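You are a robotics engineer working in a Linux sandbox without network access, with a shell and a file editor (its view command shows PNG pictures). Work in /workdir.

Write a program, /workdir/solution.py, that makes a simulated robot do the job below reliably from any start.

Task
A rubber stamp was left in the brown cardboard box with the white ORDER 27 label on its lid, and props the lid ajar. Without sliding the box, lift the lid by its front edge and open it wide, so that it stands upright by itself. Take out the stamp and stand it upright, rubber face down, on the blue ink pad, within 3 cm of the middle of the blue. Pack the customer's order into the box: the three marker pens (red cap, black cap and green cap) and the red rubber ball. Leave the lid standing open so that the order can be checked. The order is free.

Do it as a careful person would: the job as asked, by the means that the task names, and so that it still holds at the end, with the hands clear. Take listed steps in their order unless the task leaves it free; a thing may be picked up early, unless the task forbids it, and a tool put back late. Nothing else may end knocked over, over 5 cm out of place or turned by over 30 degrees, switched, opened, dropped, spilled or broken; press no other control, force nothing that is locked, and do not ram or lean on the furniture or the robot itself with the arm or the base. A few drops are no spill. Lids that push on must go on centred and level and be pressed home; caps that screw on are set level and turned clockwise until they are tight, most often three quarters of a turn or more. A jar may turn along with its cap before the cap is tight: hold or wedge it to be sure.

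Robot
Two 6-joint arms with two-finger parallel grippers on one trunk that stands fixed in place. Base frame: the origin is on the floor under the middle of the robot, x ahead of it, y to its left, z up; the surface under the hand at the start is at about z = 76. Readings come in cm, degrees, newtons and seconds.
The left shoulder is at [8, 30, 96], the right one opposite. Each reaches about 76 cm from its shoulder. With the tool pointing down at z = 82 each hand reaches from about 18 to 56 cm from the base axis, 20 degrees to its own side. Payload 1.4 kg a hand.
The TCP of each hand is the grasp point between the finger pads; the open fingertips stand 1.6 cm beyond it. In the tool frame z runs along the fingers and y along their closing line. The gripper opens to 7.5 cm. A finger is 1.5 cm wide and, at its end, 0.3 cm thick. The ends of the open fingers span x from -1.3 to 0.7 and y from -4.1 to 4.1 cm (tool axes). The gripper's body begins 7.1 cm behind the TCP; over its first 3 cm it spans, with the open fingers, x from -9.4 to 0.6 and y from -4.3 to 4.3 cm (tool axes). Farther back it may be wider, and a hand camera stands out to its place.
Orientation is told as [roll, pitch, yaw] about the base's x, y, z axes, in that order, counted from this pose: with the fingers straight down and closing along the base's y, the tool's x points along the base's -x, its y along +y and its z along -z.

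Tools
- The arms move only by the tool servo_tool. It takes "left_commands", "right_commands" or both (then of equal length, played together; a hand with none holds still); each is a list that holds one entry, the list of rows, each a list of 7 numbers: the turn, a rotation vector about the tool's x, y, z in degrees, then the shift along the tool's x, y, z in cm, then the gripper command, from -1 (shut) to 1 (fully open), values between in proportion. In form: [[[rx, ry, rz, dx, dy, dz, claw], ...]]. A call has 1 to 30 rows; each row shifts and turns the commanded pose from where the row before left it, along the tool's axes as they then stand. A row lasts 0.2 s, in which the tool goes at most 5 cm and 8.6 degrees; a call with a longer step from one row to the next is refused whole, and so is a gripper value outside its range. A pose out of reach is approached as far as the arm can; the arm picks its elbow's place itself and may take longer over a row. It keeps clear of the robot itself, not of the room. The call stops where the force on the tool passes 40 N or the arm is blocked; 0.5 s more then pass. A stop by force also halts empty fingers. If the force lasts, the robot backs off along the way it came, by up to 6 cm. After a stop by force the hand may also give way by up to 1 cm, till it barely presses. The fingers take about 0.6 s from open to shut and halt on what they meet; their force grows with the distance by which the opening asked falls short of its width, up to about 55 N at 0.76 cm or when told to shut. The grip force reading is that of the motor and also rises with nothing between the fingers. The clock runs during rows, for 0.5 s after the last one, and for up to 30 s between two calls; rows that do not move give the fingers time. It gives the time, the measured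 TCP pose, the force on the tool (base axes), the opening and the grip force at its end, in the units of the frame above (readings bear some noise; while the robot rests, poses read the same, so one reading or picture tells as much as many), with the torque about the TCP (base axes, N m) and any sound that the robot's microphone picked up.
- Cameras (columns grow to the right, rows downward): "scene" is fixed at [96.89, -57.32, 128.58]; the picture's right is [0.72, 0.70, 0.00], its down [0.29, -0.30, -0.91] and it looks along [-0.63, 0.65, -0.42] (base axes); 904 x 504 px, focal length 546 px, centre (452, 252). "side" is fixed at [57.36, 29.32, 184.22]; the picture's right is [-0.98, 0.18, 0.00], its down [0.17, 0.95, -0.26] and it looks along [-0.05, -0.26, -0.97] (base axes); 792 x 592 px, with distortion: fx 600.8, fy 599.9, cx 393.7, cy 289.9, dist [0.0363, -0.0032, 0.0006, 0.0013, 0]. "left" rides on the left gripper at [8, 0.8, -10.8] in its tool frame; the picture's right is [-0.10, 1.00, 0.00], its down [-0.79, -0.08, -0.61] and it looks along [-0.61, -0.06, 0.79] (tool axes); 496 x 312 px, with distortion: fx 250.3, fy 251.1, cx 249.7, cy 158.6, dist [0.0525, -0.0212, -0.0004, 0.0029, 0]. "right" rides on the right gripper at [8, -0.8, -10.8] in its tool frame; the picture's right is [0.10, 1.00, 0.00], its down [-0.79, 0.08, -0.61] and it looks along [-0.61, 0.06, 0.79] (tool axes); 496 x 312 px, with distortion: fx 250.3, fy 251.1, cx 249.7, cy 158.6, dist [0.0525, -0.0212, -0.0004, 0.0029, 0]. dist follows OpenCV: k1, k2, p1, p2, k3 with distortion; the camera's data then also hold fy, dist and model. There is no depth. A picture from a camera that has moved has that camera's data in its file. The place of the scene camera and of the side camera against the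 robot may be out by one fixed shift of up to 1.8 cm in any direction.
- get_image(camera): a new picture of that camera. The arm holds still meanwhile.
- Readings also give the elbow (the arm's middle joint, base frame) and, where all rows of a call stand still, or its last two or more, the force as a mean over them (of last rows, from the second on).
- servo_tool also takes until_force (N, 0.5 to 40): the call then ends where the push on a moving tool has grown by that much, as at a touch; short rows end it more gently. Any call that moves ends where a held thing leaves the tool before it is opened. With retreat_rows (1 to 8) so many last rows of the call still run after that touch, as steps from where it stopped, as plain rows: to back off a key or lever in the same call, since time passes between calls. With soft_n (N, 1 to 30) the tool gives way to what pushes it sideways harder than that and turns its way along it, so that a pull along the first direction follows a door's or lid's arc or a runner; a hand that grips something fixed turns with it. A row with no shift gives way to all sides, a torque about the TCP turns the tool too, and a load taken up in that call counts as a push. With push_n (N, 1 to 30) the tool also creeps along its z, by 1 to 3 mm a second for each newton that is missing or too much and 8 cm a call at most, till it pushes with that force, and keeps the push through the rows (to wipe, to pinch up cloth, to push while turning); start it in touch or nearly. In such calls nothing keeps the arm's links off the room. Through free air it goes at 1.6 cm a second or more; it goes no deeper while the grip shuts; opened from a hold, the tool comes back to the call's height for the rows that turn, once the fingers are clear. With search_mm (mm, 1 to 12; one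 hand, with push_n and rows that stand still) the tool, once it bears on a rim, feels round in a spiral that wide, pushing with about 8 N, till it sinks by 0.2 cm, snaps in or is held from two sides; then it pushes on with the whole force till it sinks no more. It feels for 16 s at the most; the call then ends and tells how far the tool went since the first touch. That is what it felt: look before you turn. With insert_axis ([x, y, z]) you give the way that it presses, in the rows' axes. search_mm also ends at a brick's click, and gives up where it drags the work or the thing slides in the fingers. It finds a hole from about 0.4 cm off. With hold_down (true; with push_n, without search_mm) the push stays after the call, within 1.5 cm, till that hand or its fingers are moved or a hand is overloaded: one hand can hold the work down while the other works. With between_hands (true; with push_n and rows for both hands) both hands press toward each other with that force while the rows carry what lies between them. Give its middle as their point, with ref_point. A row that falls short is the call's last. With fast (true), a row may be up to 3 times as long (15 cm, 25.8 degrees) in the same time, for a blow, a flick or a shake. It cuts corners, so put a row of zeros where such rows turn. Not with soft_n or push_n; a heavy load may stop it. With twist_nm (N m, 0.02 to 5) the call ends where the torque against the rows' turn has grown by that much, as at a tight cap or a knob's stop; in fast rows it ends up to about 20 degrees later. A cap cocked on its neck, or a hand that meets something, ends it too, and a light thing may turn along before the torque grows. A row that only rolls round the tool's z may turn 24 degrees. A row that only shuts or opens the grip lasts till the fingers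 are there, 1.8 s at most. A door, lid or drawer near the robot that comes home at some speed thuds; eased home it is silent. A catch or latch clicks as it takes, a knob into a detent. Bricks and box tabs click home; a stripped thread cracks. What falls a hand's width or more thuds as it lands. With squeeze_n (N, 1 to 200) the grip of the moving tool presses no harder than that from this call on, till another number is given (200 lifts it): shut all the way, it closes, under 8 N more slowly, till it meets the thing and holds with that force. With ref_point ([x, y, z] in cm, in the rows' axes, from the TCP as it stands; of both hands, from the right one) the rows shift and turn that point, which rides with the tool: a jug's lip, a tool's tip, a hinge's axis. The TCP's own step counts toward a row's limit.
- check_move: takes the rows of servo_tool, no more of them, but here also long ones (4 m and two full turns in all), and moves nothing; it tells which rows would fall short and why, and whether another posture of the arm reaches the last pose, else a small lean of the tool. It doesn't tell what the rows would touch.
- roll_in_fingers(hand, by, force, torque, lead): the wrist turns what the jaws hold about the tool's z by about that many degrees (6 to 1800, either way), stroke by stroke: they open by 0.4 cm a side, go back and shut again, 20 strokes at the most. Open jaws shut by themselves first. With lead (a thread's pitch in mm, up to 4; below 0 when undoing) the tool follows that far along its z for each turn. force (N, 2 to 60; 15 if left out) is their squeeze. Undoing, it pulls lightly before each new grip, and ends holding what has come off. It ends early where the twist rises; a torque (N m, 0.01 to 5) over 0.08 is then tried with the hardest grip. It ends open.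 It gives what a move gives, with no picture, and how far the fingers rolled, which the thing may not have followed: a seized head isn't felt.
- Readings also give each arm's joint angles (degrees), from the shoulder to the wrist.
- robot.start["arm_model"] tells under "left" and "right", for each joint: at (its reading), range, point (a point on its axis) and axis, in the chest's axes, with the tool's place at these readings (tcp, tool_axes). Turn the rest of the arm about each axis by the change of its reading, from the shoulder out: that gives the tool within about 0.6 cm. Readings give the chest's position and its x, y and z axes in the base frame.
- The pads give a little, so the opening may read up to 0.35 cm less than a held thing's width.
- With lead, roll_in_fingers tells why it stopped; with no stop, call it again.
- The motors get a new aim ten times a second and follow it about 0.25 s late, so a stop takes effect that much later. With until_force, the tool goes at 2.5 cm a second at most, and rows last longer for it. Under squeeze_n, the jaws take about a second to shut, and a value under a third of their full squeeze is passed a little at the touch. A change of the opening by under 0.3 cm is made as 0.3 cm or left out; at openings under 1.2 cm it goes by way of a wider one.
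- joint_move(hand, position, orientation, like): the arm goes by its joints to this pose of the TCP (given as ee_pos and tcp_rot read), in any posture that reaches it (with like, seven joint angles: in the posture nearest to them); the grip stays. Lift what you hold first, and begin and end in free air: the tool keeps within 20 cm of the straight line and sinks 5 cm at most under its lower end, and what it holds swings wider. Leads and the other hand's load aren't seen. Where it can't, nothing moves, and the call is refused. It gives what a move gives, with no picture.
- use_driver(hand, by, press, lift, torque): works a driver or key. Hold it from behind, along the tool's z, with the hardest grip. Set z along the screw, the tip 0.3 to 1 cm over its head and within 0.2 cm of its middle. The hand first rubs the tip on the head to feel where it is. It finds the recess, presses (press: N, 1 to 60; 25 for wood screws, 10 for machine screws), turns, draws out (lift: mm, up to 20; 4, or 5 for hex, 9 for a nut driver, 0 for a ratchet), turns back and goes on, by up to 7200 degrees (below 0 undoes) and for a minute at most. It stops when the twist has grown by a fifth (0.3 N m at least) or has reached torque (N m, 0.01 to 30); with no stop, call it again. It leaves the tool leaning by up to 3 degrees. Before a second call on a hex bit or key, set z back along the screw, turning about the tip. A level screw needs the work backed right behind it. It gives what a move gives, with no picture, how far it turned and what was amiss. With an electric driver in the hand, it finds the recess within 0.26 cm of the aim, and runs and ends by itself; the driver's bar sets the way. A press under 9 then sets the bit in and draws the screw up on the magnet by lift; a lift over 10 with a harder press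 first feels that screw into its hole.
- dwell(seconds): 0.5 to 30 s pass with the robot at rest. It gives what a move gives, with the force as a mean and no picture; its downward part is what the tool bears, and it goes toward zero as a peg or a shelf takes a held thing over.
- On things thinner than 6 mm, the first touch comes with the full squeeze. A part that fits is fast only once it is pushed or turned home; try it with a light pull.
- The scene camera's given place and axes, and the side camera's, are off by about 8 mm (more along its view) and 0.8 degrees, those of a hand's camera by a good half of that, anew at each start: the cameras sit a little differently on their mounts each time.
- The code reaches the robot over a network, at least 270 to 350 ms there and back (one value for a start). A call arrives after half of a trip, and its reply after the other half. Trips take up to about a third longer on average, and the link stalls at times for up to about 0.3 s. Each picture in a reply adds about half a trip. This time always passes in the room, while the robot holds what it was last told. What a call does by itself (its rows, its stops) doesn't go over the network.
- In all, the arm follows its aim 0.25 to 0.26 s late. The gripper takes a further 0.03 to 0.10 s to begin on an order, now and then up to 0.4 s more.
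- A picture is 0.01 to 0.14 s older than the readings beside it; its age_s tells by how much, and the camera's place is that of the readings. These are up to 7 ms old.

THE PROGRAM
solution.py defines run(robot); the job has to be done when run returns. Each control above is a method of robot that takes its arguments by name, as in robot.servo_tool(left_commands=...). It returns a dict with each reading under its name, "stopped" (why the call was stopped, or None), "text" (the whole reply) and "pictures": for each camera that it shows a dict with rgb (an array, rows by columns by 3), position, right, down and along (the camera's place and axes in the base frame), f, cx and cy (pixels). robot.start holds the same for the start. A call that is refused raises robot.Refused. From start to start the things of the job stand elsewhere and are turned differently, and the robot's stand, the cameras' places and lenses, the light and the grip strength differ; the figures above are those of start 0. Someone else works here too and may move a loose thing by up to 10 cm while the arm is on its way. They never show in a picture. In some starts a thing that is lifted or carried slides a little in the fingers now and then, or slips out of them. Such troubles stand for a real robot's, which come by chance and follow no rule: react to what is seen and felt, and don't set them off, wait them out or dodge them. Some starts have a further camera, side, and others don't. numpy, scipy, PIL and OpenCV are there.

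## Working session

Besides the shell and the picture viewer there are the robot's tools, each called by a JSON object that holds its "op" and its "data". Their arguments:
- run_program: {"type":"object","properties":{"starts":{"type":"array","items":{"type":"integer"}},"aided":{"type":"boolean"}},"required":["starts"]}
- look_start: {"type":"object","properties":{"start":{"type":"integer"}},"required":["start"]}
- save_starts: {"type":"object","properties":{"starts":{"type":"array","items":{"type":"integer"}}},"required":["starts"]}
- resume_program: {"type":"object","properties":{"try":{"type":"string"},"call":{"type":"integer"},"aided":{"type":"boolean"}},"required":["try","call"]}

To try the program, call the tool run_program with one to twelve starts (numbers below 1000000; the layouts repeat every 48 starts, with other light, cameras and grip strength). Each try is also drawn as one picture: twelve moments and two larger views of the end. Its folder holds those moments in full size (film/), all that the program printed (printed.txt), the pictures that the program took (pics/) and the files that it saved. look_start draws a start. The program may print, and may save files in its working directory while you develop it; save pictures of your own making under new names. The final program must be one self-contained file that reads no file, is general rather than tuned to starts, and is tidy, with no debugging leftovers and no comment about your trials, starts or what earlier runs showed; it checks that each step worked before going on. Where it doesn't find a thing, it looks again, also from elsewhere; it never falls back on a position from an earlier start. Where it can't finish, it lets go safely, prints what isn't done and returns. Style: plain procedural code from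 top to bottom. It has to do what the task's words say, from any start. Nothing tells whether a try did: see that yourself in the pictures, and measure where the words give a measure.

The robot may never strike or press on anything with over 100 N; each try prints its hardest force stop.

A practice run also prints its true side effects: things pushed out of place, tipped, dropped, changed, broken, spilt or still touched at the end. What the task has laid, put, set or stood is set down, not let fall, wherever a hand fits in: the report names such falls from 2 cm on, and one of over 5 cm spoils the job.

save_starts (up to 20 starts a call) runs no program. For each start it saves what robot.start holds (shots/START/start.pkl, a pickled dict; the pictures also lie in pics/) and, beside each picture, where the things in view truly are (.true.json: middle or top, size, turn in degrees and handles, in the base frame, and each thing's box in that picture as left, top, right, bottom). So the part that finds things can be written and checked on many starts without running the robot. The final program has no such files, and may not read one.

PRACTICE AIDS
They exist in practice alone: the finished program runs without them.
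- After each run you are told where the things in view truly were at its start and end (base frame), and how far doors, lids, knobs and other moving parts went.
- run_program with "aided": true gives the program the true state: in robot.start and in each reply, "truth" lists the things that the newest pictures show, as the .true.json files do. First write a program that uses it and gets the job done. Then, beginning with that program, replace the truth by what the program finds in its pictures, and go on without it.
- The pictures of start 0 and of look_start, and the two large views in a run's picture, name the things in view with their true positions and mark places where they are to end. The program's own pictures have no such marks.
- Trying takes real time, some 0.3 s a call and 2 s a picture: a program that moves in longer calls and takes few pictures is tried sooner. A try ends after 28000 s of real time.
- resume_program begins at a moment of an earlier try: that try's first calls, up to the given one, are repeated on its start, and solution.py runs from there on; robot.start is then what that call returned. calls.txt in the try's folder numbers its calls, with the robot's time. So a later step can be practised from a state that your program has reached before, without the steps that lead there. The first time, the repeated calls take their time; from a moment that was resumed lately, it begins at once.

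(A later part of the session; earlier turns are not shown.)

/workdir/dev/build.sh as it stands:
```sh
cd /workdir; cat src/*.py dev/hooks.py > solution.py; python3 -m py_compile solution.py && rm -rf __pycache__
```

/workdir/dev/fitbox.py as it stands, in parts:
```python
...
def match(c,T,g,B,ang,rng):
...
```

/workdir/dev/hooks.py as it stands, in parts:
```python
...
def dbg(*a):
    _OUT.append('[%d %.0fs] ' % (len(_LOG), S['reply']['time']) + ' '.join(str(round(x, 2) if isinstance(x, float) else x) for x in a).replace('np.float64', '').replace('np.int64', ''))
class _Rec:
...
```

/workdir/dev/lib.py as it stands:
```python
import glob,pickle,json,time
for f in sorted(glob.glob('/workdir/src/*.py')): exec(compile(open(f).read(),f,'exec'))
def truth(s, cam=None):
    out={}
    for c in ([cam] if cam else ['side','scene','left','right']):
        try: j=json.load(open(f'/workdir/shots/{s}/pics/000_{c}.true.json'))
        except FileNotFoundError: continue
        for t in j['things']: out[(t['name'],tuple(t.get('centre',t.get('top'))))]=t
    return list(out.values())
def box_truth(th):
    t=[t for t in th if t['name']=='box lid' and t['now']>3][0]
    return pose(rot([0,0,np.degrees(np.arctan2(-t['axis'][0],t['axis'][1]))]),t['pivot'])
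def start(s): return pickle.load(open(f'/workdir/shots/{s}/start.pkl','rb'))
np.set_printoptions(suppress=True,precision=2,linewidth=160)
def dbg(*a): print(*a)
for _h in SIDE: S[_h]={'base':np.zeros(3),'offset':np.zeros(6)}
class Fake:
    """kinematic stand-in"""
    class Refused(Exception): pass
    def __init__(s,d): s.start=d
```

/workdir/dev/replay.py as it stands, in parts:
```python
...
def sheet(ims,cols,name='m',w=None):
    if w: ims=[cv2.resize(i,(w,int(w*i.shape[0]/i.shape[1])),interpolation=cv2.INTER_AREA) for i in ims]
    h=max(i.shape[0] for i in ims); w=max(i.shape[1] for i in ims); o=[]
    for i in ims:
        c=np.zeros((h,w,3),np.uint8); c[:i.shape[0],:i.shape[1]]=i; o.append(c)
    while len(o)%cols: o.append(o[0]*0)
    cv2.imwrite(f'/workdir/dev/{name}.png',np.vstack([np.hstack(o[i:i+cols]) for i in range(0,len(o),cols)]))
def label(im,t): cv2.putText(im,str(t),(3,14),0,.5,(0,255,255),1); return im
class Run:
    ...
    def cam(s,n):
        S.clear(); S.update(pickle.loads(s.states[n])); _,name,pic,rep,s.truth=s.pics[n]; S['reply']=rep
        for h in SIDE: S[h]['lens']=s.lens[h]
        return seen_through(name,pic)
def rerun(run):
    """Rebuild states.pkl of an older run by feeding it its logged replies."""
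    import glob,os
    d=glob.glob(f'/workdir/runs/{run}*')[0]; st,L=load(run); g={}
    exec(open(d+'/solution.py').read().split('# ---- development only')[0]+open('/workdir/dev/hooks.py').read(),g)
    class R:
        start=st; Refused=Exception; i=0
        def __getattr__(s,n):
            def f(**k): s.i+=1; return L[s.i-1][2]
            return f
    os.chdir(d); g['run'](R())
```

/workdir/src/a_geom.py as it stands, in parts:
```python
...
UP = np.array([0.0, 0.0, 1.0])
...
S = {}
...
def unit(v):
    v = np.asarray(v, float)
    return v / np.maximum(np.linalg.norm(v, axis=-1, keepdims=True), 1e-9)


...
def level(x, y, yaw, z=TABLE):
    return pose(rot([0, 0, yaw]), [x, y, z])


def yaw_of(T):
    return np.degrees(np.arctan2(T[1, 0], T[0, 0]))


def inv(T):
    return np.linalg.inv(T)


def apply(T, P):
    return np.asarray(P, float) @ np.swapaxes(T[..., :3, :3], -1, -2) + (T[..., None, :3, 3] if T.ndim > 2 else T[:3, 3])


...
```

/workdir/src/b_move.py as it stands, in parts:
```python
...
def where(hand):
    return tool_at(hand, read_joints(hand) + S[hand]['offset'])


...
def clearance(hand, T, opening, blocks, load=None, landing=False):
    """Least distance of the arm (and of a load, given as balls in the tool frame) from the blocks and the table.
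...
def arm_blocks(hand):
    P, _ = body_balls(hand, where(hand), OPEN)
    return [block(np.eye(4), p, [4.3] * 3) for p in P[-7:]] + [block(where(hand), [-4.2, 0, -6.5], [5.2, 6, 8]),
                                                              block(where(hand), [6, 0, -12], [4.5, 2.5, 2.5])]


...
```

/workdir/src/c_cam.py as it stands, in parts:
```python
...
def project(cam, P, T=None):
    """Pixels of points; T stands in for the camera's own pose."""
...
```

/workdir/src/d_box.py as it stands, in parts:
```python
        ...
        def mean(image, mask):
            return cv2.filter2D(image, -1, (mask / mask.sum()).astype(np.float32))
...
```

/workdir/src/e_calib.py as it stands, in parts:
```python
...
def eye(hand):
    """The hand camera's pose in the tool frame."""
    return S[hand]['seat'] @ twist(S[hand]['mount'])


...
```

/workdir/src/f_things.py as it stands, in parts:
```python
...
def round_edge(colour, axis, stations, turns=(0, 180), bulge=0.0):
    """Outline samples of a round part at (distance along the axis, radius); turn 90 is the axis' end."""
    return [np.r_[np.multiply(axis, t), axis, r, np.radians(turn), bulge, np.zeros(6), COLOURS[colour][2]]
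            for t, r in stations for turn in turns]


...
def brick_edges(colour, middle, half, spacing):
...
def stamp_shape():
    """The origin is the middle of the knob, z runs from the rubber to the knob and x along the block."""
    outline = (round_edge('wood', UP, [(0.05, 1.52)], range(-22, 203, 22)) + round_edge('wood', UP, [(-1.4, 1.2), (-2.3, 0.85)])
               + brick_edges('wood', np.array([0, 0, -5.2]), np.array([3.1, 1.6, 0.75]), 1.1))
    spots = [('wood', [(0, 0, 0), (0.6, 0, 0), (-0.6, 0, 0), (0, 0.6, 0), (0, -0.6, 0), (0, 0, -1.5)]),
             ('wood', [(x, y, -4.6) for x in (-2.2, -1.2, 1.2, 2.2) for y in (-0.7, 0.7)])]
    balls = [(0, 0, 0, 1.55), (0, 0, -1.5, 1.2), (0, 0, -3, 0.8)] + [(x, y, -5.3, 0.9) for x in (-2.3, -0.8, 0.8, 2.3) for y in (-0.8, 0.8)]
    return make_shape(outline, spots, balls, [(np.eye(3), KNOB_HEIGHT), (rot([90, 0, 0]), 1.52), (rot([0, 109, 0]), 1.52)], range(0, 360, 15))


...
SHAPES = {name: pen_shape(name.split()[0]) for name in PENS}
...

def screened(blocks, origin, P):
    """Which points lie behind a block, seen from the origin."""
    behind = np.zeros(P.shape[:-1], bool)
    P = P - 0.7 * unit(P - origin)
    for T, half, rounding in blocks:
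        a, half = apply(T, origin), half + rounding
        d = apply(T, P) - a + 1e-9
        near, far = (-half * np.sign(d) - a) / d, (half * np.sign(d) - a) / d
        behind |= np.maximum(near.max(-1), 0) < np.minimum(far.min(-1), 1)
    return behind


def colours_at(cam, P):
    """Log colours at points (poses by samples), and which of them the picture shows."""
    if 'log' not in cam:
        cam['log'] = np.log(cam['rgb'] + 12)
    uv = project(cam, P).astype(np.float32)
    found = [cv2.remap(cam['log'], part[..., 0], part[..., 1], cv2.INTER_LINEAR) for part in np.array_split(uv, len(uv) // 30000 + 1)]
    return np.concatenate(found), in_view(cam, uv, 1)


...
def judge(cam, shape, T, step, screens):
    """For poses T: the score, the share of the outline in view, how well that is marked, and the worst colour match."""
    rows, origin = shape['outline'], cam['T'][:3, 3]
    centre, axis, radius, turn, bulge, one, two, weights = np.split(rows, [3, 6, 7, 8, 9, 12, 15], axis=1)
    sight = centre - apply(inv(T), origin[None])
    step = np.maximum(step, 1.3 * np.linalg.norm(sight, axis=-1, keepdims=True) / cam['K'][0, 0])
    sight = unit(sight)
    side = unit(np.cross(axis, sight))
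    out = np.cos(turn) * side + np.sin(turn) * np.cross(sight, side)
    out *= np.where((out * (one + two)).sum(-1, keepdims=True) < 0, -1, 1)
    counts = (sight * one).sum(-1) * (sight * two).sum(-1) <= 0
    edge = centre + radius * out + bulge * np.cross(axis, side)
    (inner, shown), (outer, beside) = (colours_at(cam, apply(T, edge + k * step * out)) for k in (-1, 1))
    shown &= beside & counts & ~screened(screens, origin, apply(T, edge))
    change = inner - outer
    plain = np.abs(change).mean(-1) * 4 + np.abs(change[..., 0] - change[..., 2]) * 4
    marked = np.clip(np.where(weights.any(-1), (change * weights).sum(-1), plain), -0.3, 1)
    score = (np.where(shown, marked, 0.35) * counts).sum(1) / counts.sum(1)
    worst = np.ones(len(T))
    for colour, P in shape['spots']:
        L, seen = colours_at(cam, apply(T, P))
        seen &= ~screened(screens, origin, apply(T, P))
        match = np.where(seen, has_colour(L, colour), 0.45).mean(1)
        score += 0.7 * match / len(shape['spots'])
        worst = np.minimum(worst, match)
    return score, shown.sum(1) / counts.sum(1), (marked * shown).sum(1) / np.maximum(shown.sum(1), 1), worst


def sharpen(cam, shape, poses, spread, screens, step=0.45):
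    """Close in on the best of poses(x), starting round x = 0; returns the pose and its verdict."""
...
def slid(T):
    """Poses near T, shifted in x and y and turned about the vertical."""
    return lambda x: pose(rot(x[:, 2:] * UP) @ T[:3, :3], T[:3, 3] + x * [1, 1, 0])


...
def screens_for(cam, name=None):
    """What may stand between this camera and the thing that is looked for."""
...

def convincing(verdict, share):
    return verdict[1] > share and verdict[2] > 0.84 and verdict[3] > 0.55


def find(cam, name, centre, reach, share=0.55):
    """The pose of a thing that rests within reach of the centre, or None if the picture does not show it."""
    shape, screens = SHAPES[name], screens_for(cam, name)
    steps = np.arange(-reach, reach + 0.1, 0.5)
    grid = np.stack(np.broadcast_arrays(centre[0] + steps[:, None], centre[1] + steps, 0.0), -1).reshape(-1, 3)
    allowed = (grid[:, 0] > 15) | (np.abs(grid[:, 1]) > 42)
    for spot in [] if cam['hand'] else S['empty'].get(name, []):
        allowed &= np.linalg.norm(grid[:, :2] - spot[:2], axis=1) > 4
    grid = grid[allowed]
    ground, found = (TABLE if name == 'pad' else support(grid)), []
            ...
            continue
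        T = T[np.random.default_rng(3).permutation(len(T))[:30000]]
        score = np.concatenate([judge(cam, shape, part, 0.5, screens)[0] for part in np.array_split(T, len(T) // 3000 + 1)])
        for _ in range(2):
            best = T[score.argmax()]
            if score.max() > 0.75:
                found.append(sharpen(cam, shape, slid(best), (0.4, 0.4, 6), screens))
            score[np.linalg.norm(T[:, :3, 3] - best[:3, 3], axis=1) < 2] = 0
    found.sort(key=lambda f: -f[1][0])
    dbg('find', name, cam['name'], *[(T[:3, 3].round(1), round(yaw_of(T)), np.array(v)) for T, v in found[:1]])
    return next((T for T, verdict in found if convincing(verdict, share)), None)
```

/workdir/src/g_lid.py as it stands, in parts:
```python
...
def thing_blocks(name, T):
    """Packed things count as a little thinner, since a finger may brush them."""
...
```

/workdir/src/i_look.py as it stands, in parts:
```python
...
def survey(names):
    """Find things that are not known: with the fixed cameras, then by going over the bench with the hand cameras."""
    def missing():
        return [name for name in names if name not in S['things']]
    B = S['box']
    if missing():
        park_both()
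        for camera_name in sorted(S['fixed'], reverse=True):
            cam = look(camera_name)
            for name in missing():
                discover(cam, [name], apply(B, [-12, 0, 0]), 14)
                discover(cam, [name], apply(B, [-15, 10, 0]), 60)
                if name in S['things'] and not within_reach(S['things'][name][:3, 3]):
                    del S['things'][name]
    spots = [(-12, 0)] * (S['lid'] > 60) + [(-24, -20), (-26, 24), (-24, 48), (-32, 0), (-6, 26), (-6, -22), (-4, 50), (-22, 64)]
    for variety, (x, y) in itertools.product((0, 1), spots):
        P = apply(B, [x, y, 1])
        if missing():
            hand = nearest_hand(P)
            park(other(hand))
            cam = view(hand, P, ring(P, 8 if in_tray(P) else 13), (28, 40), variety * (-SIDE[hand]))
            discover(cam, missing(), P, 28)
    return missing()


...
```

View /workdir/runs/010_start2/film.png

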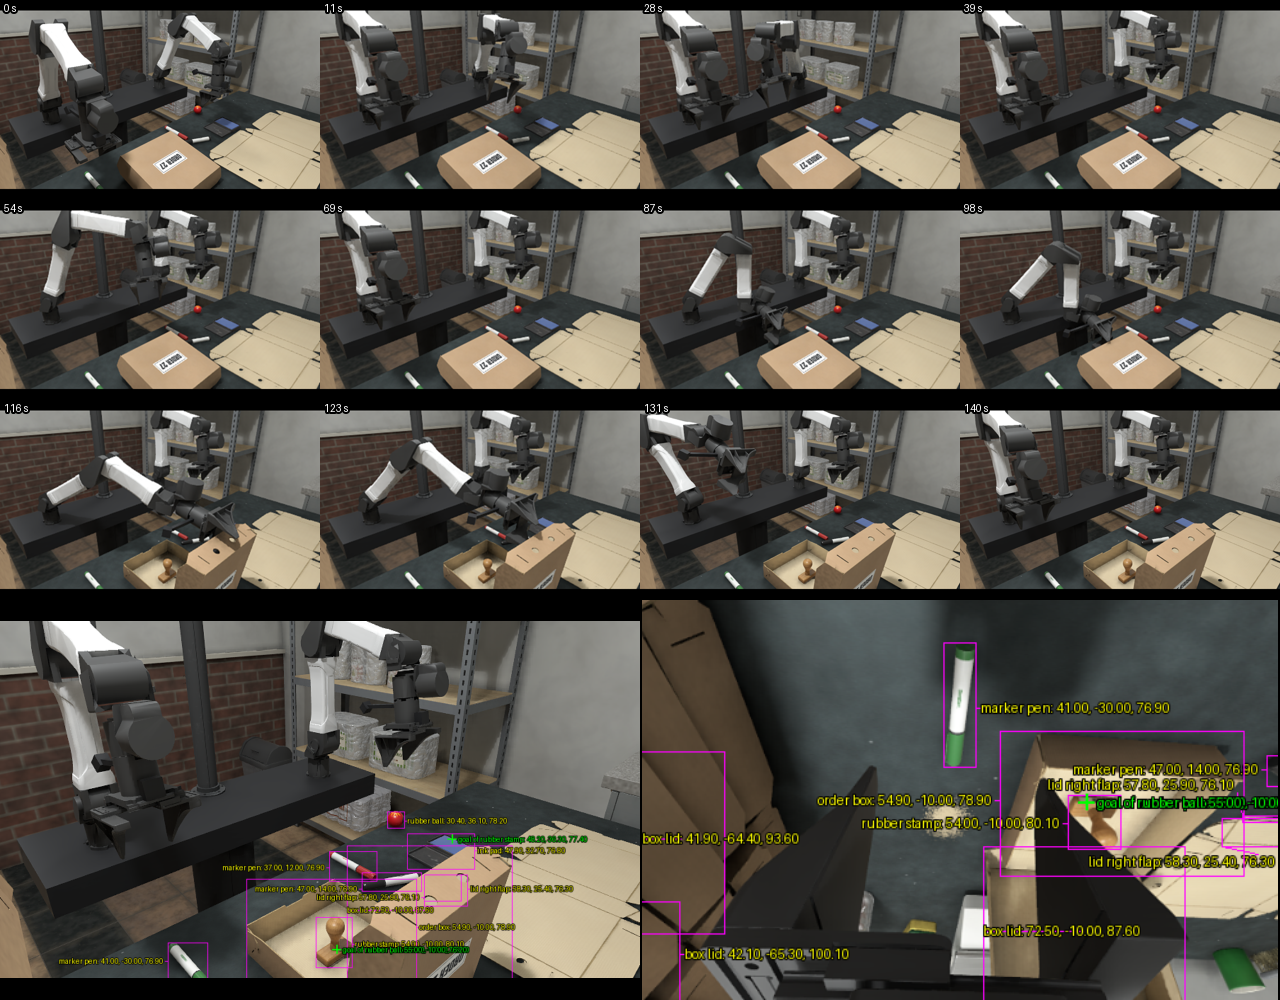

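```bash
cd /workdir; sed -i "s/\[(-12, 0)\] \* (S\['lid'\] > 60)/[(-12, 0)] * int(S['lid'] > 60)/" src/i_look.py; python3 - <<'E'
s=open('/workdir/src/f_things.py').read()
s=s.replace("    dbg('find', name, cam['name'], *[(T[:3, 3].round(1), round(yaw_of(T)), np.array(v)) for T, v in found[:1]])\n","    found and dbg('find', name, cam['name'], *[(T[:3, 3].round(1), round(yaw_of(T)), np.array(v)) for T, v in found[:1]])  # dbg\n")
open('/workdir/src/f_things.py','w').write(s)
s=open('/workdir/dev/hooks.py').read()
s=s.replace(".replace('np.int64', '')",".replace('np.int64', '').replace('array', '').replace(',  ', ' ').replace(', ', ' ')")
open('/workdir/dev/hooks.py','w').write(s)
E
sh dev/build.sh
```

```text
(no output)
```

{"op": "run_program", "data": {"starts": [2], "aided": true}}

```text
start 2: the program ran to its end; ended at 278 s after 101 calls; force stops 0; side effects: none; picture: runs/011_start2/film.png
truly, at the start (base frame, cm): box lid middle [55.3, -10.0, 82.3], turned to 7.7 degrees (shut 0.0, open 98.0); ink pad top [48.2, 36.3, 77.4], turned 176.0 degrees; marker pen middle [37.0, 12.0, 76.9], turned 0.0 degrees; marker pen middle [47.0, 14.0, 76.9], turned -115.0 degrees; marker pen middle [41.0, -30.0, 76.9], turned 0.0 degrees; rubber ball middle [30.4, 36.1, 78.2], turned 145.0 degrees; ink pad middle [47.9, 32.7, 76.8], turned 176.0 degrees; lid right flap middle [57.8, 25.9, 76.1], turned to 0.0 degrees (shut 73.0, open 0.0); lid right flap middle [58.3, 25.4, 76.3], turned to 0.0 degrees (shut 73.0, open 0.0); lid right back tab middle [58.4, 40.2, 76.3], turned to 0.0 degrees (shut 88.0, open 0.0); order box middle [54.9, -10.0, 78.9], turned 0.0 degrees; lid right corner tab middle [57.7, 12.3, 76.1], turned to 0.0 degrees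 (shut 85.0, open 0.0); lid right corner tab middle [58.3, 11.8, 76.3], turned to 0.0 degrees (shut 85.0, open 0.0); tray right flap middle [59.0, 56.0, 76.3], turned to -0.0 degrees (shut 90.0, open 0.0); box lid middle [41.9, -64.4, 93.6], turned to -0.0 degrees (shut 0.0, open 98.0); tray right flap middle [58.8, 56.5, 76.1], turned to 0.0 degrees (shut 90.0, open 0.0)
truly, at the end (base frame, cm): box lid middle [72.6, -10.0, 87.6], turned to 96.5 degrees (shut 0.0, open 98.0); rubber stamp middle [53.9, -10.0, 80.1], turned -90.0 degrees; ink pad top [48.2, 36.3, 77.4], turned 176.0 degrees; marker pen middle [37.0, 12.0, 76.9], turned 0.0 degrees; order box tray top [54.9, -10.0, 76.2], turned 0.0 degrees; marker pen middle [47.0, 14.0, 76.9], turned -115.0 degrees; marker pen middle [41.0, -30.0, 76.9], turned 0.0 degrees; rubber ball middle [30.4, 36.1, 78.2], turned 145.0 degrees; order box middle [54.9, -10.0, 78.9], turned 0.0 degrees; lid right corner tab middle [58.3, 11.8, 76.3], turned to 0.0 degrees (shut 85.0, open 0.0); lid right corner tab middle [57.7, 12.3, 76.1], turned to 0.0 degrees (shut 85.0, open 0.0); lid front flap middle [72.2, 12.1, 76.1], turned to 0.0 degrees (shut 74.0, open 0.0); lid front flap middle [72.8, 11.7, 76.3], turned to 0.0 degrees (shut 74.0, open 0.0); lid right flap middle [58.3, 25.4, 76.3], turned to 0.0 degrees (shut 73.0, open 0.0); lid right flap middle [57.8, 25.9, 76.1], turned to 0.0 degrees (shut 73.0, open 0.0); lid top flap middle [72.7, 26.2, 76.3], turned to 0.0 degrees (shut 82.0, open 0.0)
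truly, parts that move: box lid turns from 0 (shut) to 98 (open) degrees: 7.7 at the start, 7.7 to 96.5 on the way, 96.5 at the end; lid right flap turns from 73 (shut) to 0 (open) degrees: 0 at the start, 0 to 0 on the way, 0 at the end; lid right flap turns from 73 (shut) to 0 (open) degrees: 0 at the start, 0 to 0 on the way, 0 at the end; lid right back tab turns from 88 (shut) to 0 (open) degrees: 0 at the start, 0 to 0 on the way, 0 at the end; lid right corner tab turns from 85 (shut) to 0 (open) degrees: 0 at the start, 0 to 0 on the way, 0 at the end; lid right corner tab turns from 85 (shut) to 0 (open) degrees: 0 at the start, 0 to 0 on the way, 0 at the end; tray right flap turns from 90 (shut) to 0 (open) degrees: -0 at the start, -0 to -0 on the way, -0 at the end; box lid turns from 0 (shut) to 98 (open) degrees: -0 at the start, -0 to -0 on the way, -0 at the end
Trying again: the stamp is not where it was
Trying again: a move was stopped: fell short
ne 1748, in run
    move_things()
    ~~~~~~~~~~~^^
  File "solution.py", line 1741, in move_things
    back_off(hand)
    ~~~~~~~~^^^^^^
  File "solution.py", line 1663, in back_off
    park(hand)
    ~~~~^^^^^^
  File "solution.py", line 370, in park
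    travel(hand, home(hand))
    ~~~~~~^^^^^^^^^^^^^^^^^^
  File "solution.py", line 360, in travel
    must(follow(hand, joint_way(hand, way, step)))
    ~~~~^^^^^^^^^^^^^^^^^^^^^^^^^^^^^^^^^^^^^^^^^^
  File "solution.py", line 365, in must
    raise Trouble('a move was stopped: %s' % stopped)
<run_path>.Trouble: a move was stopped: fell short
```

```bash
cd /workdir; cut -c1-200 runs/011*/out.txt | tail -n +25 | head -150
```

```text
[46 116s] tip [-20.68   0.02   6.28]
[54 130s] lid 97.5
[56 137s] find stamp side (([ 53.5 -10.4 82.4]) 92 ([1.26 1.   0.75 0.73]))
[56 137s] find stamp side (([ 53.5 -10.4 82.4]) -88 ([1.26 1.   0.75 0.72]))
[57 137s] find stamp scene (([ 54.  -10.8 82.4]) -83 ([1.51 0.97 0.95 0.72]))
[59 145s] find red pen left (([36.5 12.2 76.9]) 0 ([1.7 1.  1.  1. ]))
[59 145s] find pad left (([47.7 36.1 77.4]) 175 ([1.7 1.  1.  1. ]))
[60 148s] plan stamp left pad 4.74 6.0 tilt 45.4
[63 156s] find stamp left (([ 53.6 -10.7 82.4]) 100 ([1.39 0.81 0.77 1.  ]))
[63 156s] find stamp left (([ 53.6 -10.7 82.4]) -80 ([1.39 0.81 0.77 1.  ]))
[66 170s] find stamp right (([ 53.9 -10.6 82.4]) 81 ([1.47 1.   0.83 0.83]))
[66 170s] find stamp right (([ 53.9 -10.6 82.4]) -99 ([1.47 1.   0.83 0.83]))
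[68 174s] find stamp right (([ 53.9 -10.6 82.4]) -98 ([1.46 1.   0.82 0.83]))
[68 174s] find stamp right (([ 53.9 -10.6 82.4]) -98 ([1.46 1.   0.82 0.83]))
[70 178s] find black pen right (([47.4 13.6 76.9]) -114 ([1.58 0.93 0.92 1.  ]))
[70 178s] find stamp right (([ 54.  -10.8 82.4]) -94 ([1.52 1.   0.84 0.95]))
[70 178s] find stamp right (([ 54.  -10.8 82.4]) -94 ([1.52 1.   0.84 0.95]))
[70 178s] TROUBLE the stamp is not where it was
[74 186s] find stamp scene (([50.  -6.6 77.7]) -46 ([1.39 1.   0.71 0.92]))
[74 186s] find stamp scene (([50.  -6.6 77.7]) -46 ([1.39 1.   0.71 0.92]))
[76 195s] find stamp right (([ 53.9 -10.5 82.4]) -92 ([1.43 1.   0.8  0.83]))
[78 202s] find stamp right (([ 53.2 -10.5 82.4]) -85 ([1.53 1.   0.84 0.99]))
[81 210s] find stamp left (([52.8 -7.5 77.7]) -85 ([1.32 0.68 0.89 0.72]))
[83 215s] find red pen left (([36.6 12.4 76.9]) 0 ([1.63 0.89 1.   1.  ]))
[83 215s] find pad left (([47.7 36.3 77.4]) 175 ([1.7 1.  1.  1. ]))
[84 219s] plan stamp left pad 11.76 6.0 tilt 46.59
[87 231s] find green pen left (([ 35.1 -32.2 76.9]) -2 ([1.09 0.5  0.81 0.45]))
[87 231s] find stamp left (([53.6 -9.8 82.4]) 92 ([1.47 0.81 0.92 0.86]))
[87 231s] plan stamp left pad 3.29 6.0 tilt 44.04
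[90 237s] find green pen left (([ 36.7 -30.8 76.9]) 171 ([1.23 0.68 0.89 0.47]))
[90 237s] find green pen left (([ 36.6 -31.2 76.9]) -179 ([1.26 0.71 0.9  0.47]))
[90 237s] find stamp left (([ 53.6 -10.4 82.4]) 97 ([1.41 0.9  0.75 1.  ]))
[90 237s] find stamp left (([ 53.6 -10.4 82.4]) 97 ([1.41 0.9  0.75 1.  ]))
[93 252s] find black pen right (([47.1 13.9 76.9]) -113 ([1.63 0.89 1.   1.  ]))
[93 252s] find stamp right (([ 54.  -10.6 82.4]) 86 ([1.41 1.   0.81 0.83]))
[93 252s] find stamp right (([ 54.  -10.6 82.4]) 86 ([1.41 1.   0.81 0.83]))
[95 256s] find black pen right (([47.2 13.9 76.9]) -114 ([1.63 0.89 1.   1.  ]))
[95 256s] find stamp right (([ 53.9 -10.5 82.4]) -92 ([1.4  1.   0.8  0.83]))
[95 256s] find stamp right (([ 53.9 -10.5 82.4]) 88 ([1.4  1.   0.8  0.83]))
[97 260s] find black pen right (([47.3 13.4 76.9]) -116 ([1.67 1.   0.97 1.  ]))
[97 260s] find stamp right (([ 54.1 -10.6 82.4]) 84 ([1.53 1.   0.89 0.83]))
[100 277s] TROUBLE a move was stopped: fell short
Traceback (most recent call last):
  File "solution.py", line 1735, in move_things
    bring(name)
    ~~~~~^^^^^^
  File "solution.py", line 1677, in bring
    plan = reach_for(name)
  File "solution.py", line 1534, in reach_for
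    must(glide(hand, backed(grasp, 3.2), 0.9, opening=plan['opening']))
    ~~~~^^^^^^^^^^^^^^^^^^^^^^^^^^^^^^^^^^^^^^^^^^^^^^^^^^^^^^^^^^^^^^^
  File "solution.py", line 365, in must
    raise Trouble('a move was stopped: %s' % stopped)
<run_path>.Trouble: a move was stopped: fell short

During handling of the above exception, another exception occurred:

Traceback (most recent call last):
  File "solution.py", line 1780, in run
    try: _run(_Rec(robot))
         ~~~~^^^^^^^^^^^^^
  File "solution.py", line 1748, in run
    move_things()
    ~~~~~~~~~~~^^
  File "solution.py", line 1741, in move_things
    back_off(hand)
    ~~~~~~~~^^^^^^
  File "solution.py", line 1663, in back_off
    park(hand)
    ~~~~^^^^^^
  File "solution.py", line 370, in park
    travel(hand, home(hand))
    ~~~~~~^^^^^^^^^^^^^^^^^^
  File "solution.py", line 360, in travel
    must(follow(hand, joint_way(hand, way, step)))
    ~~~~^^^^^^^^^^^^^^^^^^^^^^^^^^^^^^^^^^^^^^^^^^
  File "solution.py", line 365, in must
    raise Trouble('a move was stopped: %s' % stopped)
<run_path>.Trouble: a move was stopped: fell short

cpu 59
```

```bash
cd /workdir; cat >> dev/replay.py <<'E'
def outline_px(cam,shape,T):
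    rows,origin=shape['outline'],cam['T'][:3,3]
    centre, axis, radius, turn, bulge, one, two, weights = np.split(rows, [3, 6, 7, 8, 9, 12, 15], axis=1)
    sight=unit(centre-apply(inv(T),origin[None])); side=unit(np.cross(axis,sight)); out=np.cos(turn)*side+np.sin(turn)*np.cross(sight,side)
    counts=(sight*one).sum(-1)*(sight*two).sum(-1)<=0
    return apply(T,centre+radius*out+bulge*np.cross(axis,side))[counts]
def zoom(cam,P,centre,cm=7,size=320,t=''):
    c=project(cam,centre[None])[0]; d=np.linalg.norm(centre-cam['T'][:3,3]); h=cm*cam['K'][0,0]/d; s=size/2/h
    M=np.array([[s,0,size/2-s*c[0]],[0,s,size/2-s*c[1]]]); im=cv2.warpAffine(cam['rgb'][:,:,::-1].clip(0,255).astype(np.uint8),M,(size,size),flags=cv2.INTER_CUBIC)
    for Q,col in zip(P,((0,255,0),(255,0,255),(255,255,0))):
        for u in project(cam,Q): cv2.circle(im,tuple(int(round(v)) for v in M@[u[0],u[1],1]),1,col,-1)
    return label(im,t)
E
cat > dev/t11.py <<'E'
exec(open('/workdir/dev/replay.py').read())
R=Run('011'); ims=[]
for n in (56,57,63,66,70,74,78,81,87,90,93,97):
    c=R.cam(n); T=S['box']@level(-12.6,0,-90,6.3)
    T,v=sharpen(c,SHAPES['stamp'],slid(T),(.3,.3,.1),screens_for(c))
    ims.append(zoom(c,[outline_px(c,SHAPES['stamp'],T)],apply(T,[0,0,-2.6]),6,t=f'{n} {np.array(v)}'))
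sheet(ims,4)
for i in range(97,len(R.L)): print(i+1,R.L[i][0],len(list(R.L[i][1].values())[0][0]) if R.L[i][0]=='servo_tool' else '',R.L[i][2]['text'][:700] if R.L[i][0]=='servo_tool' else '')
E
python3 dev/t11.py
```

```text
98 servo_tool 30 time: 268.6
left_ee_pos: [39.07, 18.41, 93.28]
left_tcp_rot: [-2.2, -19.8, -19.3]
left_wrist_force: [-5.9, 3.5, -1.4]
left_torque: [0.02, 0.05, -0.02]
left_width: 6.0
left_finger_force: 0.1
left_joint angles: [18.2, 9.3, 0.0, 105.1, 45.8, 87.5, -1.0]
left_elbow: [11.98, 28.01, 122.11]
right_ee_pos: [51.0, -12.96, 97.04]
right_tcp_rot: [-11.7, 0.3, 100.9]
right_wrist_force: [-2.1, -0.2, 0.3]
right_torque: [-0.02, 0.0, -0.05]
right_width: 7.5
right_finger_force: 0.0
right_joint angles: [27.0, 42.0, 0.0, 50.4, 76.4, 93.5, -74.3]
right_elbow: [23.5, -21.1, 115.61]
left joints allow a turn about the tool's z of: [120.0, -120.0]
chest position: [0.01, 0.01, 96.0]
chest axes: [[1.0, 0.0, 0.0], [0.0
99 servo_tool 30 time: 275.5
left_ee_pos: [50.45, -2.92, 87.17]
left_tcp_rot: [-0.1, -39.3, -50.3]
left_wrist_force: [1.3, -1.0, 1.6]
left_torque: [0.06, 0.05, 0.04]
left_width: 6.0
left_finger_force: 0.0
left_joint angles: [34.5, 41.9, 0.0, 77.9, 21.9, 80.0, -12.4]
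left_elbow: [22.2, 18.91, 115.6]
right_ee_pos: [51.0, -12.98, 97.05]
right_tcp_rot: [-11.7, 0.3, 100.9]
right_wrist_force: [-1.4, -0.2, -1.1]
right_torque: [0.0, -0.05, -0.01]
right_width: 7.5
right_finger_force: 0.1
right_joint angles: [27.0, 42.0, 0.0, 50.4, 76.4, 93.5, -74.3]
right_elbow: [23.5, -21.1, 115.61]
left joints allow a turn about the tool's z of: [0.0, -130.0]
chest position: [0.01, 0.01, 96.0]
chest axes: [[1.0, 0.0, 0.0], [0.0, 1.
100 servo_tool 18 time: 276.6
left_ee_pos: [50.44, -2.92, 87.15]
left_tcp_rot: [-0.1, -39.3, -50.3]
left_wrist_force: [-1.1, 1.6, 1.2]
left_torque: [0.04, 0.02, 0.04]
left_width: 6.0
left_finger_force: 0.1
left_joint angles: [34.5, 42.0, 0.0, 77.9, 21.9, 80.0, -12.4]
left_elbow: [22.2, 18.91, 115.6]
left hand out of reach, approached as far as the arm can: row 1 (row 1: the arm would meet the other arm; short by 0.6 cm and 1.0 degrees)
right_ee_pos: [51.0, -12.98, 97.04]
right_tcp_rot: [-11.7, 0.3, 100.9]
right_wrist_force: [-2.5, -0.7, 0.6]
right_torque: [0.0, 0.03, -0.05]
right_width: 7.5
right_finger_force: 0.1
right_joint angles: [27.0, 42.0, 0.0, 50.4, 76.4, 93.5, -74.3]
right_elbow: [23.5, -21.1, 115.61
101 servo_tool 20 time: 277.6
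left_ee_pos: [50.44, -2.92, 87.14]
left_tcp_rot: [-0.1, -39.2, -50.3]
left_wrist_force: [-1.5, 0.8, 0.7]
left_torque: [0.04, 0.0, 0.07]
left_width: 6.0
left_finger_force: 0.0
left_joint angles: [34.5, 42.0, 0.0, 77.9, 21.9, 80.0, -12.4]
left_elbow: [22.2, 18.91, 115.6]
right_ee_pos: [51.01, -12.99, 97.04]
right_tcp_rot: [-11.7, 0.3, 100.9]
right_wrist_force: [-3.5, -0.8, -1.2]
right_torque: [-0.02, -0.02, -0.07]
right_width: 7.5
right_finger_force: 0.0
right_joint angles: [26.9, 42.0, 0.0, 50.4, 76.4, 93.5, -74.3]
right_elbow: [23.5, -21.1, 115.61]
right hand out of reach, approached as far as the arm can: row 1 (row 1: the arm would meet the other arm; short by 1.1 cm and 3.0 de
```

View /workdir/dev/m.png

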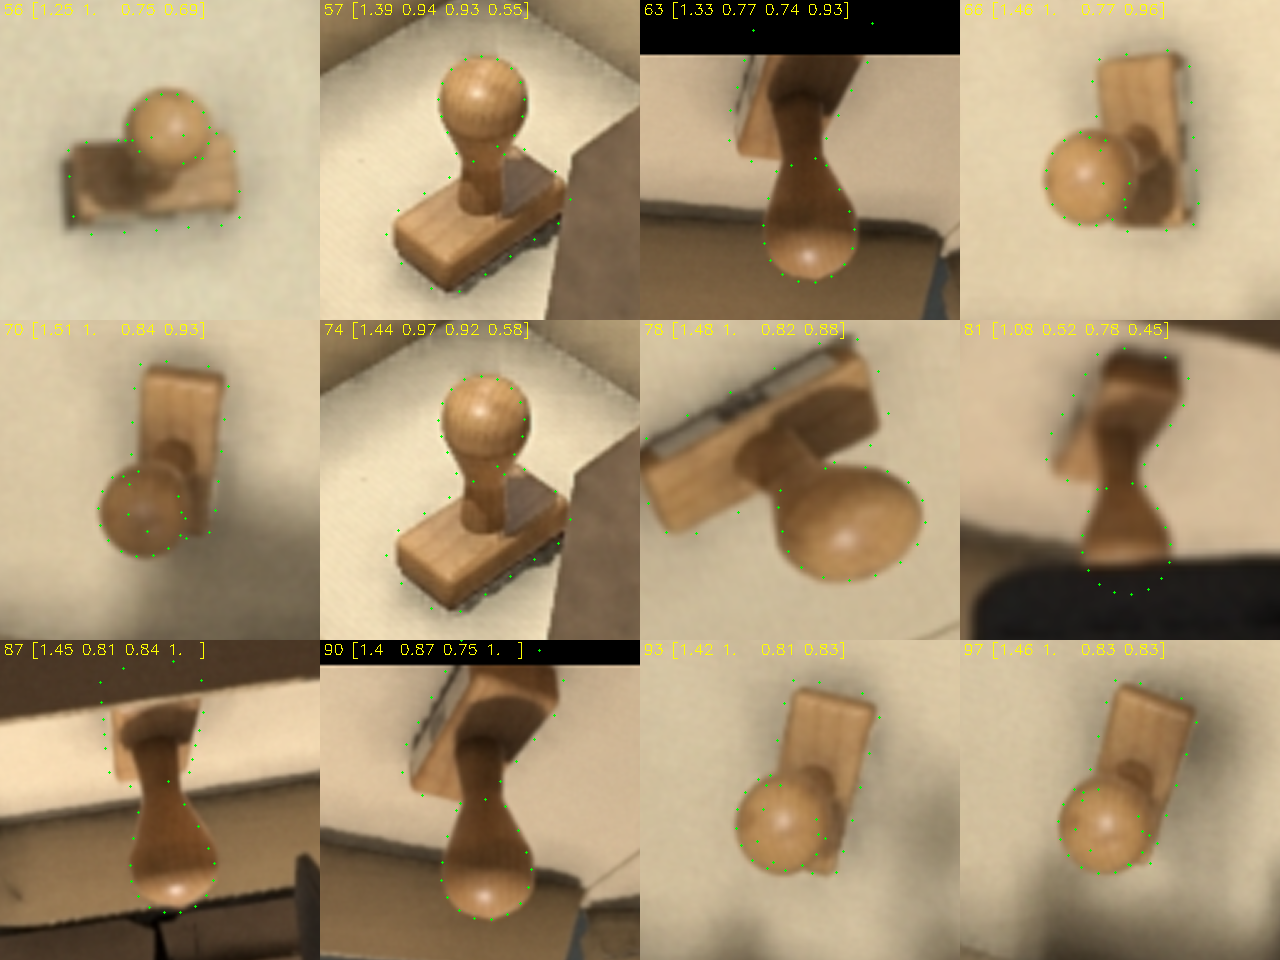

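```bash
cd /workdir; python3 - <<'E'
s=open('src/f_things.py').read()
s=s.replace('''    edge = centre + radius * out + bulge * np.cross(axis, side)
''','''    edge = centre + radius * out + bulge * np.cross(axis, side)
    if shape is SHAPES['stamp'] and len(T) < 1000:
        counts &= ~crosses(thing_blocks('stamp', np.eye(4)), apply(inv(T), origin[None]), edge + step * out, np.inf)
''')
old=s[s.index("def screened"):s.index("def colours_at")]
new='''def crosses(blocks, origin, P, length):
    """Which rays from the origin through the points pass through a block, within length times the point's distance."""
    hit = np.zeros(P.shape[:-1], bool)
    for T, half, rounding in blocks:
        a, half = origin @ T[:3, :3].T + T[:3, 3], half + 0.85 * rounding
        d = apply(T, P) - a + 1e-9
        near, far = (-half * np.sign(d) - a) / d, (half * np.sign(d) - a) / d
        hit |= np.maximum(near.max(-1), 0) < np.minimum(far.min(-1), length)
    return hit


def screened(blocks, origin, P):
    """Which points lie behind a block, seen from the origin."""
    return crosses(blocks, origin, P - 0.7 * unit(P - origin), 1)


'''
s=s.replace(old,new)
open('src/f_things.py','w').write(s)
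E
cat > dev/t12.py <<'E'
exec(open('/workdir/dev/replay.py').read())
R=Run('011')
c=R.cam(97); S['reply']=R.L[99][2]; print('model gap',clearance('left',where('left'),6,arm_blocks('right')),clearance('right',where('right'),7.5,arm_blocks('left')))
def mk(p):
    outline = (round_edge('wood', UP, [(p[0], p[1])], range(-22, 203, 22)) + round_edge('wood', UP, [(-1.4, p[2]), (-2.3, p[3]),(-3.3,p[8])])
               + brick_edges('wood', np.array([0, 0, (p[6]+p[7])/2]), np.array([p[4], p[5], (p[6]-p[7])/2]), 1.1))
    return dict(SHAPES['stamp'],outline=np.array(outline))
p=np.array([.05,1.52,1.2,.85,3.1,1.6,-4.45,-5.95,.7]); cams=[]
for n in (56,57,63,66,68,70,74,76,78,87,90,93,97):
    c=R.cam(n); cams.append([c,S['box']@level(-12.6,0,-90,6.3),screens_for(c)])
for it in range(3):
    SHAPES['stamp']=mk(p); V=[]
    for k in cams: k[1],v=sharpen(k[0],SHAPES['stamp'],slid(k[1]),(.2,.2,1),k[2]); V.append(v[2])
    print(p,np.array(V))
    for i in range(9):
        sc=[]; D=np.arange(-.3,.31,.05)
        for d in D:
            q=p.copy(); q[i]+=d; SHAPES['stamp']=mk(q); sc.append(np.mean([judge(c,SHAPES['stamp'],T[None],.15,s)[2][0] for c,T,s in cams]))
        p[i]+=D[np.convolve(sc,[1,2,1],'same').argmax()]
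print(p)
E
python3 dev/t12.py
```

```text
model gap -3.949096733198898 -0.8377845145934297
[ 0.05  1.52  1.2   0.85  3.1   1.6  -4.45 -5.95  0.7 ] [0.95 1.   0.77 0.94 0.95 1.   1.   1.   0.86 0.88 0.73 1.   1.  ]
[-0.    1.57  1.2   0.85  3.    1.45 -4.4  -5.9   0.95] [0.99 0.98 0.89 1.   0.97 1.   0.98 1.   0.87 0.88 0.78 1.   1.  ]
[-0.25  1.52  1.25  0.9   2.75  1.45 -4.4  -5.75  0.7 ] [0.93 0.97 1.   0.97 0.99 1.   0.92 1.   1.   0.94 0.93 1.   1.  ]
[-0.3   1.52  1.25  0.85  2.5   1.45 -4.4  -5.55  0.45]/workdir/src/f_things.py:146: RuntimeWarning: invalid value encountered in divide
  score = (np.where(shown, marked, 0.35) * counts).sum(1) / counts.sum(1)
/workdir/src/f_things.py:154: RuntimeWarning: invalid value encountered in divide
  return score, shown.sum(1) / counts.sum(1), (marked * shown).sum(1) / np.maximum(shown.sum(1), 1), worst
```

```bash
cd /workdir; python3 - <<'E'
s=open('src/f_things.py').read()
old=s[s.index("def crosses"):s.index("def colours_at")]
new='''def screened(blocks, origin, P):
    """Which points lie behind a block, seen from the origin."""
    behind = np.zeros(P.shape[:-1], bool)
    P = P - 0.7 * unit(P - origin)
    for T, half, rounding in blocks:
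        a, half = apply(T, origin), half + rounding
        d = apply(T, P) - a + 1e-9
        near, far = (-half * np.sign(d) - a) / d, (half * np.sign(d) - a) / d
        behind |= np.maximum(near.max(-1), 0) < np.minimum(far.min(-1), 1)
    return behind


def overlaps(balls, origins, P):
    """Which lines of sight through the points meet one of the balls."""
    centres = balls[:, :3] - origins
    along = unit(P - origins) @ np.swapaxes(centres, -1, -2)
    return ((centres ** 2).sum(-1)[:, None] - along ** 2 < balls[:, 3] ** 2).any(-1)


'''
s=s.replace(old,new)
s=s.replace('''    if shape is SHAPES['stamp'] and len(T) < 1000:
        counts &= ~crosses(thing_blocks('stamp', np.eye(4)), apply(inv(T), origin[None]), edge + step * out, np.inf)
''','''    if shape is SHAPES['stamp']:
        counts &= ~overlaps(shape['balls'], apply(inv(T), origin[None]), edge + 0.35 * out)
''')
s=s.replace("round_edge('wood', UP, [(0.05, 1.52)], range(-22, 203, 22)) + round_edge('wood', UP, [(-1.4, 1.2), (-2.3, 0.85)])","round_edge('wood', UP, [(0, 1.53)], range(-22, 203, 22)) + round_edge('wood', UP, [(-1.4, 1.2), (-2.3, 0.85), (-3.3, 0.7)])")
s=s.replace("np.array([0, 0, -5.2]), np.array([3.1, 1.6, 0.75])","np.array([0, 0, -5.12]), np.array([3.0, 1.42, 0.72])")
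s=s.replace("(0, 0, -3, 0.8)] + [(x, y, -5.3, 0.9) for x in (-2.3, -0.8, 0.8, 2.3) for y in (-0.8, 0.8)]","(0, 0, -3, 0.8)] + [(x, y, -5.3, 0.9) for x in (-2.2, -0.75, 0.75, 2.2) for y in (-0.6, 0.6)]")
s=s.replace("    return score, shown.sum(1) / counts.sum(1),","    return score, shown.sum(1) / counts.sum(1),")
old=s[s.index("def convincing"):s.index("def find(")]
s=s.replace(old,'''def convincing(verdict, share, marked=0.84):
    return verdict[1] > share and verdict[2] > marked and verdict[3] > 0.55


''')
s=s.replace('''    found.sort(key=lambda f: -f[1][0])
''','''    found.sort(key=lambda f: -f[1][0] - 0.1 * f[0][2, 2])
''')
s=s.replace("    return next((T for T, verdict in found if convincing(verdict, share)), None)","    return next((T for T, verdict in found if convincing(verdict, share, 0.72 if reach < 3 else 0.84)), None)")
s=s.replace('''    """The pose of a thing that rests within reach of the centre, or None if the picture does not show it."""''','''    """The pose of a thing that rests within reach of the centre, or None; a wide search asks for a better match."""''')
open('src/f_things.py','w').write(s)
E
cat > dev/t11.py <<'E'
exec(open('/workdir/dev/replay.py').read())
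R=Run('011'); ims=[]
for n in (56,57,63,66,68,70,74,76,78,81,87,90,93,97):
    c=R.cam(n); T=S['box']@level(-12.6,0,-90,6.3); t=time.time()
    print(n,end=' '); find(c,'stamp',T[:3,3],14); print('   ',round(time.time()-t,1))
E
python3 dev/t11.py | paste - - | cut -c1-170
```

```text
56 find stamp side (array([ 53.8, -10.2,  82.4]), -84, array([1.46, 1.  , 0.97, 0.59]))	    1.0
57 find stamp scene (array([ 54. , -10.8,  82.4]), 95, array([1.58, 1.  , 1.  , 0.7 ]))	    1.4
63 find stamp left (array([ 53.7, -10.7,  82.4]), -86, array([1.49, 0.83, 0.87, 1.  ]))	    3.0
66 find stamp right (array([ 53.9, -10.4,  82.4]), 89, array([1.68, 1.  , 1.  , 0.93]))	    0.9
68 find stamp right (array([ 53.9, -10.4,  82.4]), -92, array([1.68, 1.  , 1.  , 0.93]))	    0.9
70 find stamp right (array([ 53.9, -11. ,  82.4]), 88, array([1.69, 1.  , 1.  , 0.97]))	    0.9
74 find stamp scene (array([50. , -6.6, 77.7]), -46, array([1.46, 1.  , 0.78, 0.95]))	    1.1
76 find stamp right (array([ 53.8, -10.6,  82.4]), -88, array([1.63, 1.  , 0.98, 0.83]))	    0.8
78 find stamp right (array([ 53.3, -10.5,  82.4]), 90, array([1.58, 1.  , 0.89, 0.97]))	    0.9
81 find stamp left (array([52.8, -7.5, 77.7]), -87, array([1.36, 0.67, 0.95, 0.72]))	    1.3
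87 find stamp left (array([ 53.6, -10.6,  82.4]), 93, array([1.52, 0.87, 0.89, 1.  ]))	    7.5
90 find stamp left (array([ 53.7, -10.6,  82.4]), -84, array([1.48, 0.9 , 0.83, 1.  ]))	    3.1
93 find stamp right (array([ 53.8, -10.7,  82.4]), -93, array([1.63, 1.  , 1.  , 0.83]))	    0.9
97 find stamp right (array([ 53.9, -10.8,  82.4]), 86, array([1.64, 1.  , 1.  , 0.83]))	    0.9
```

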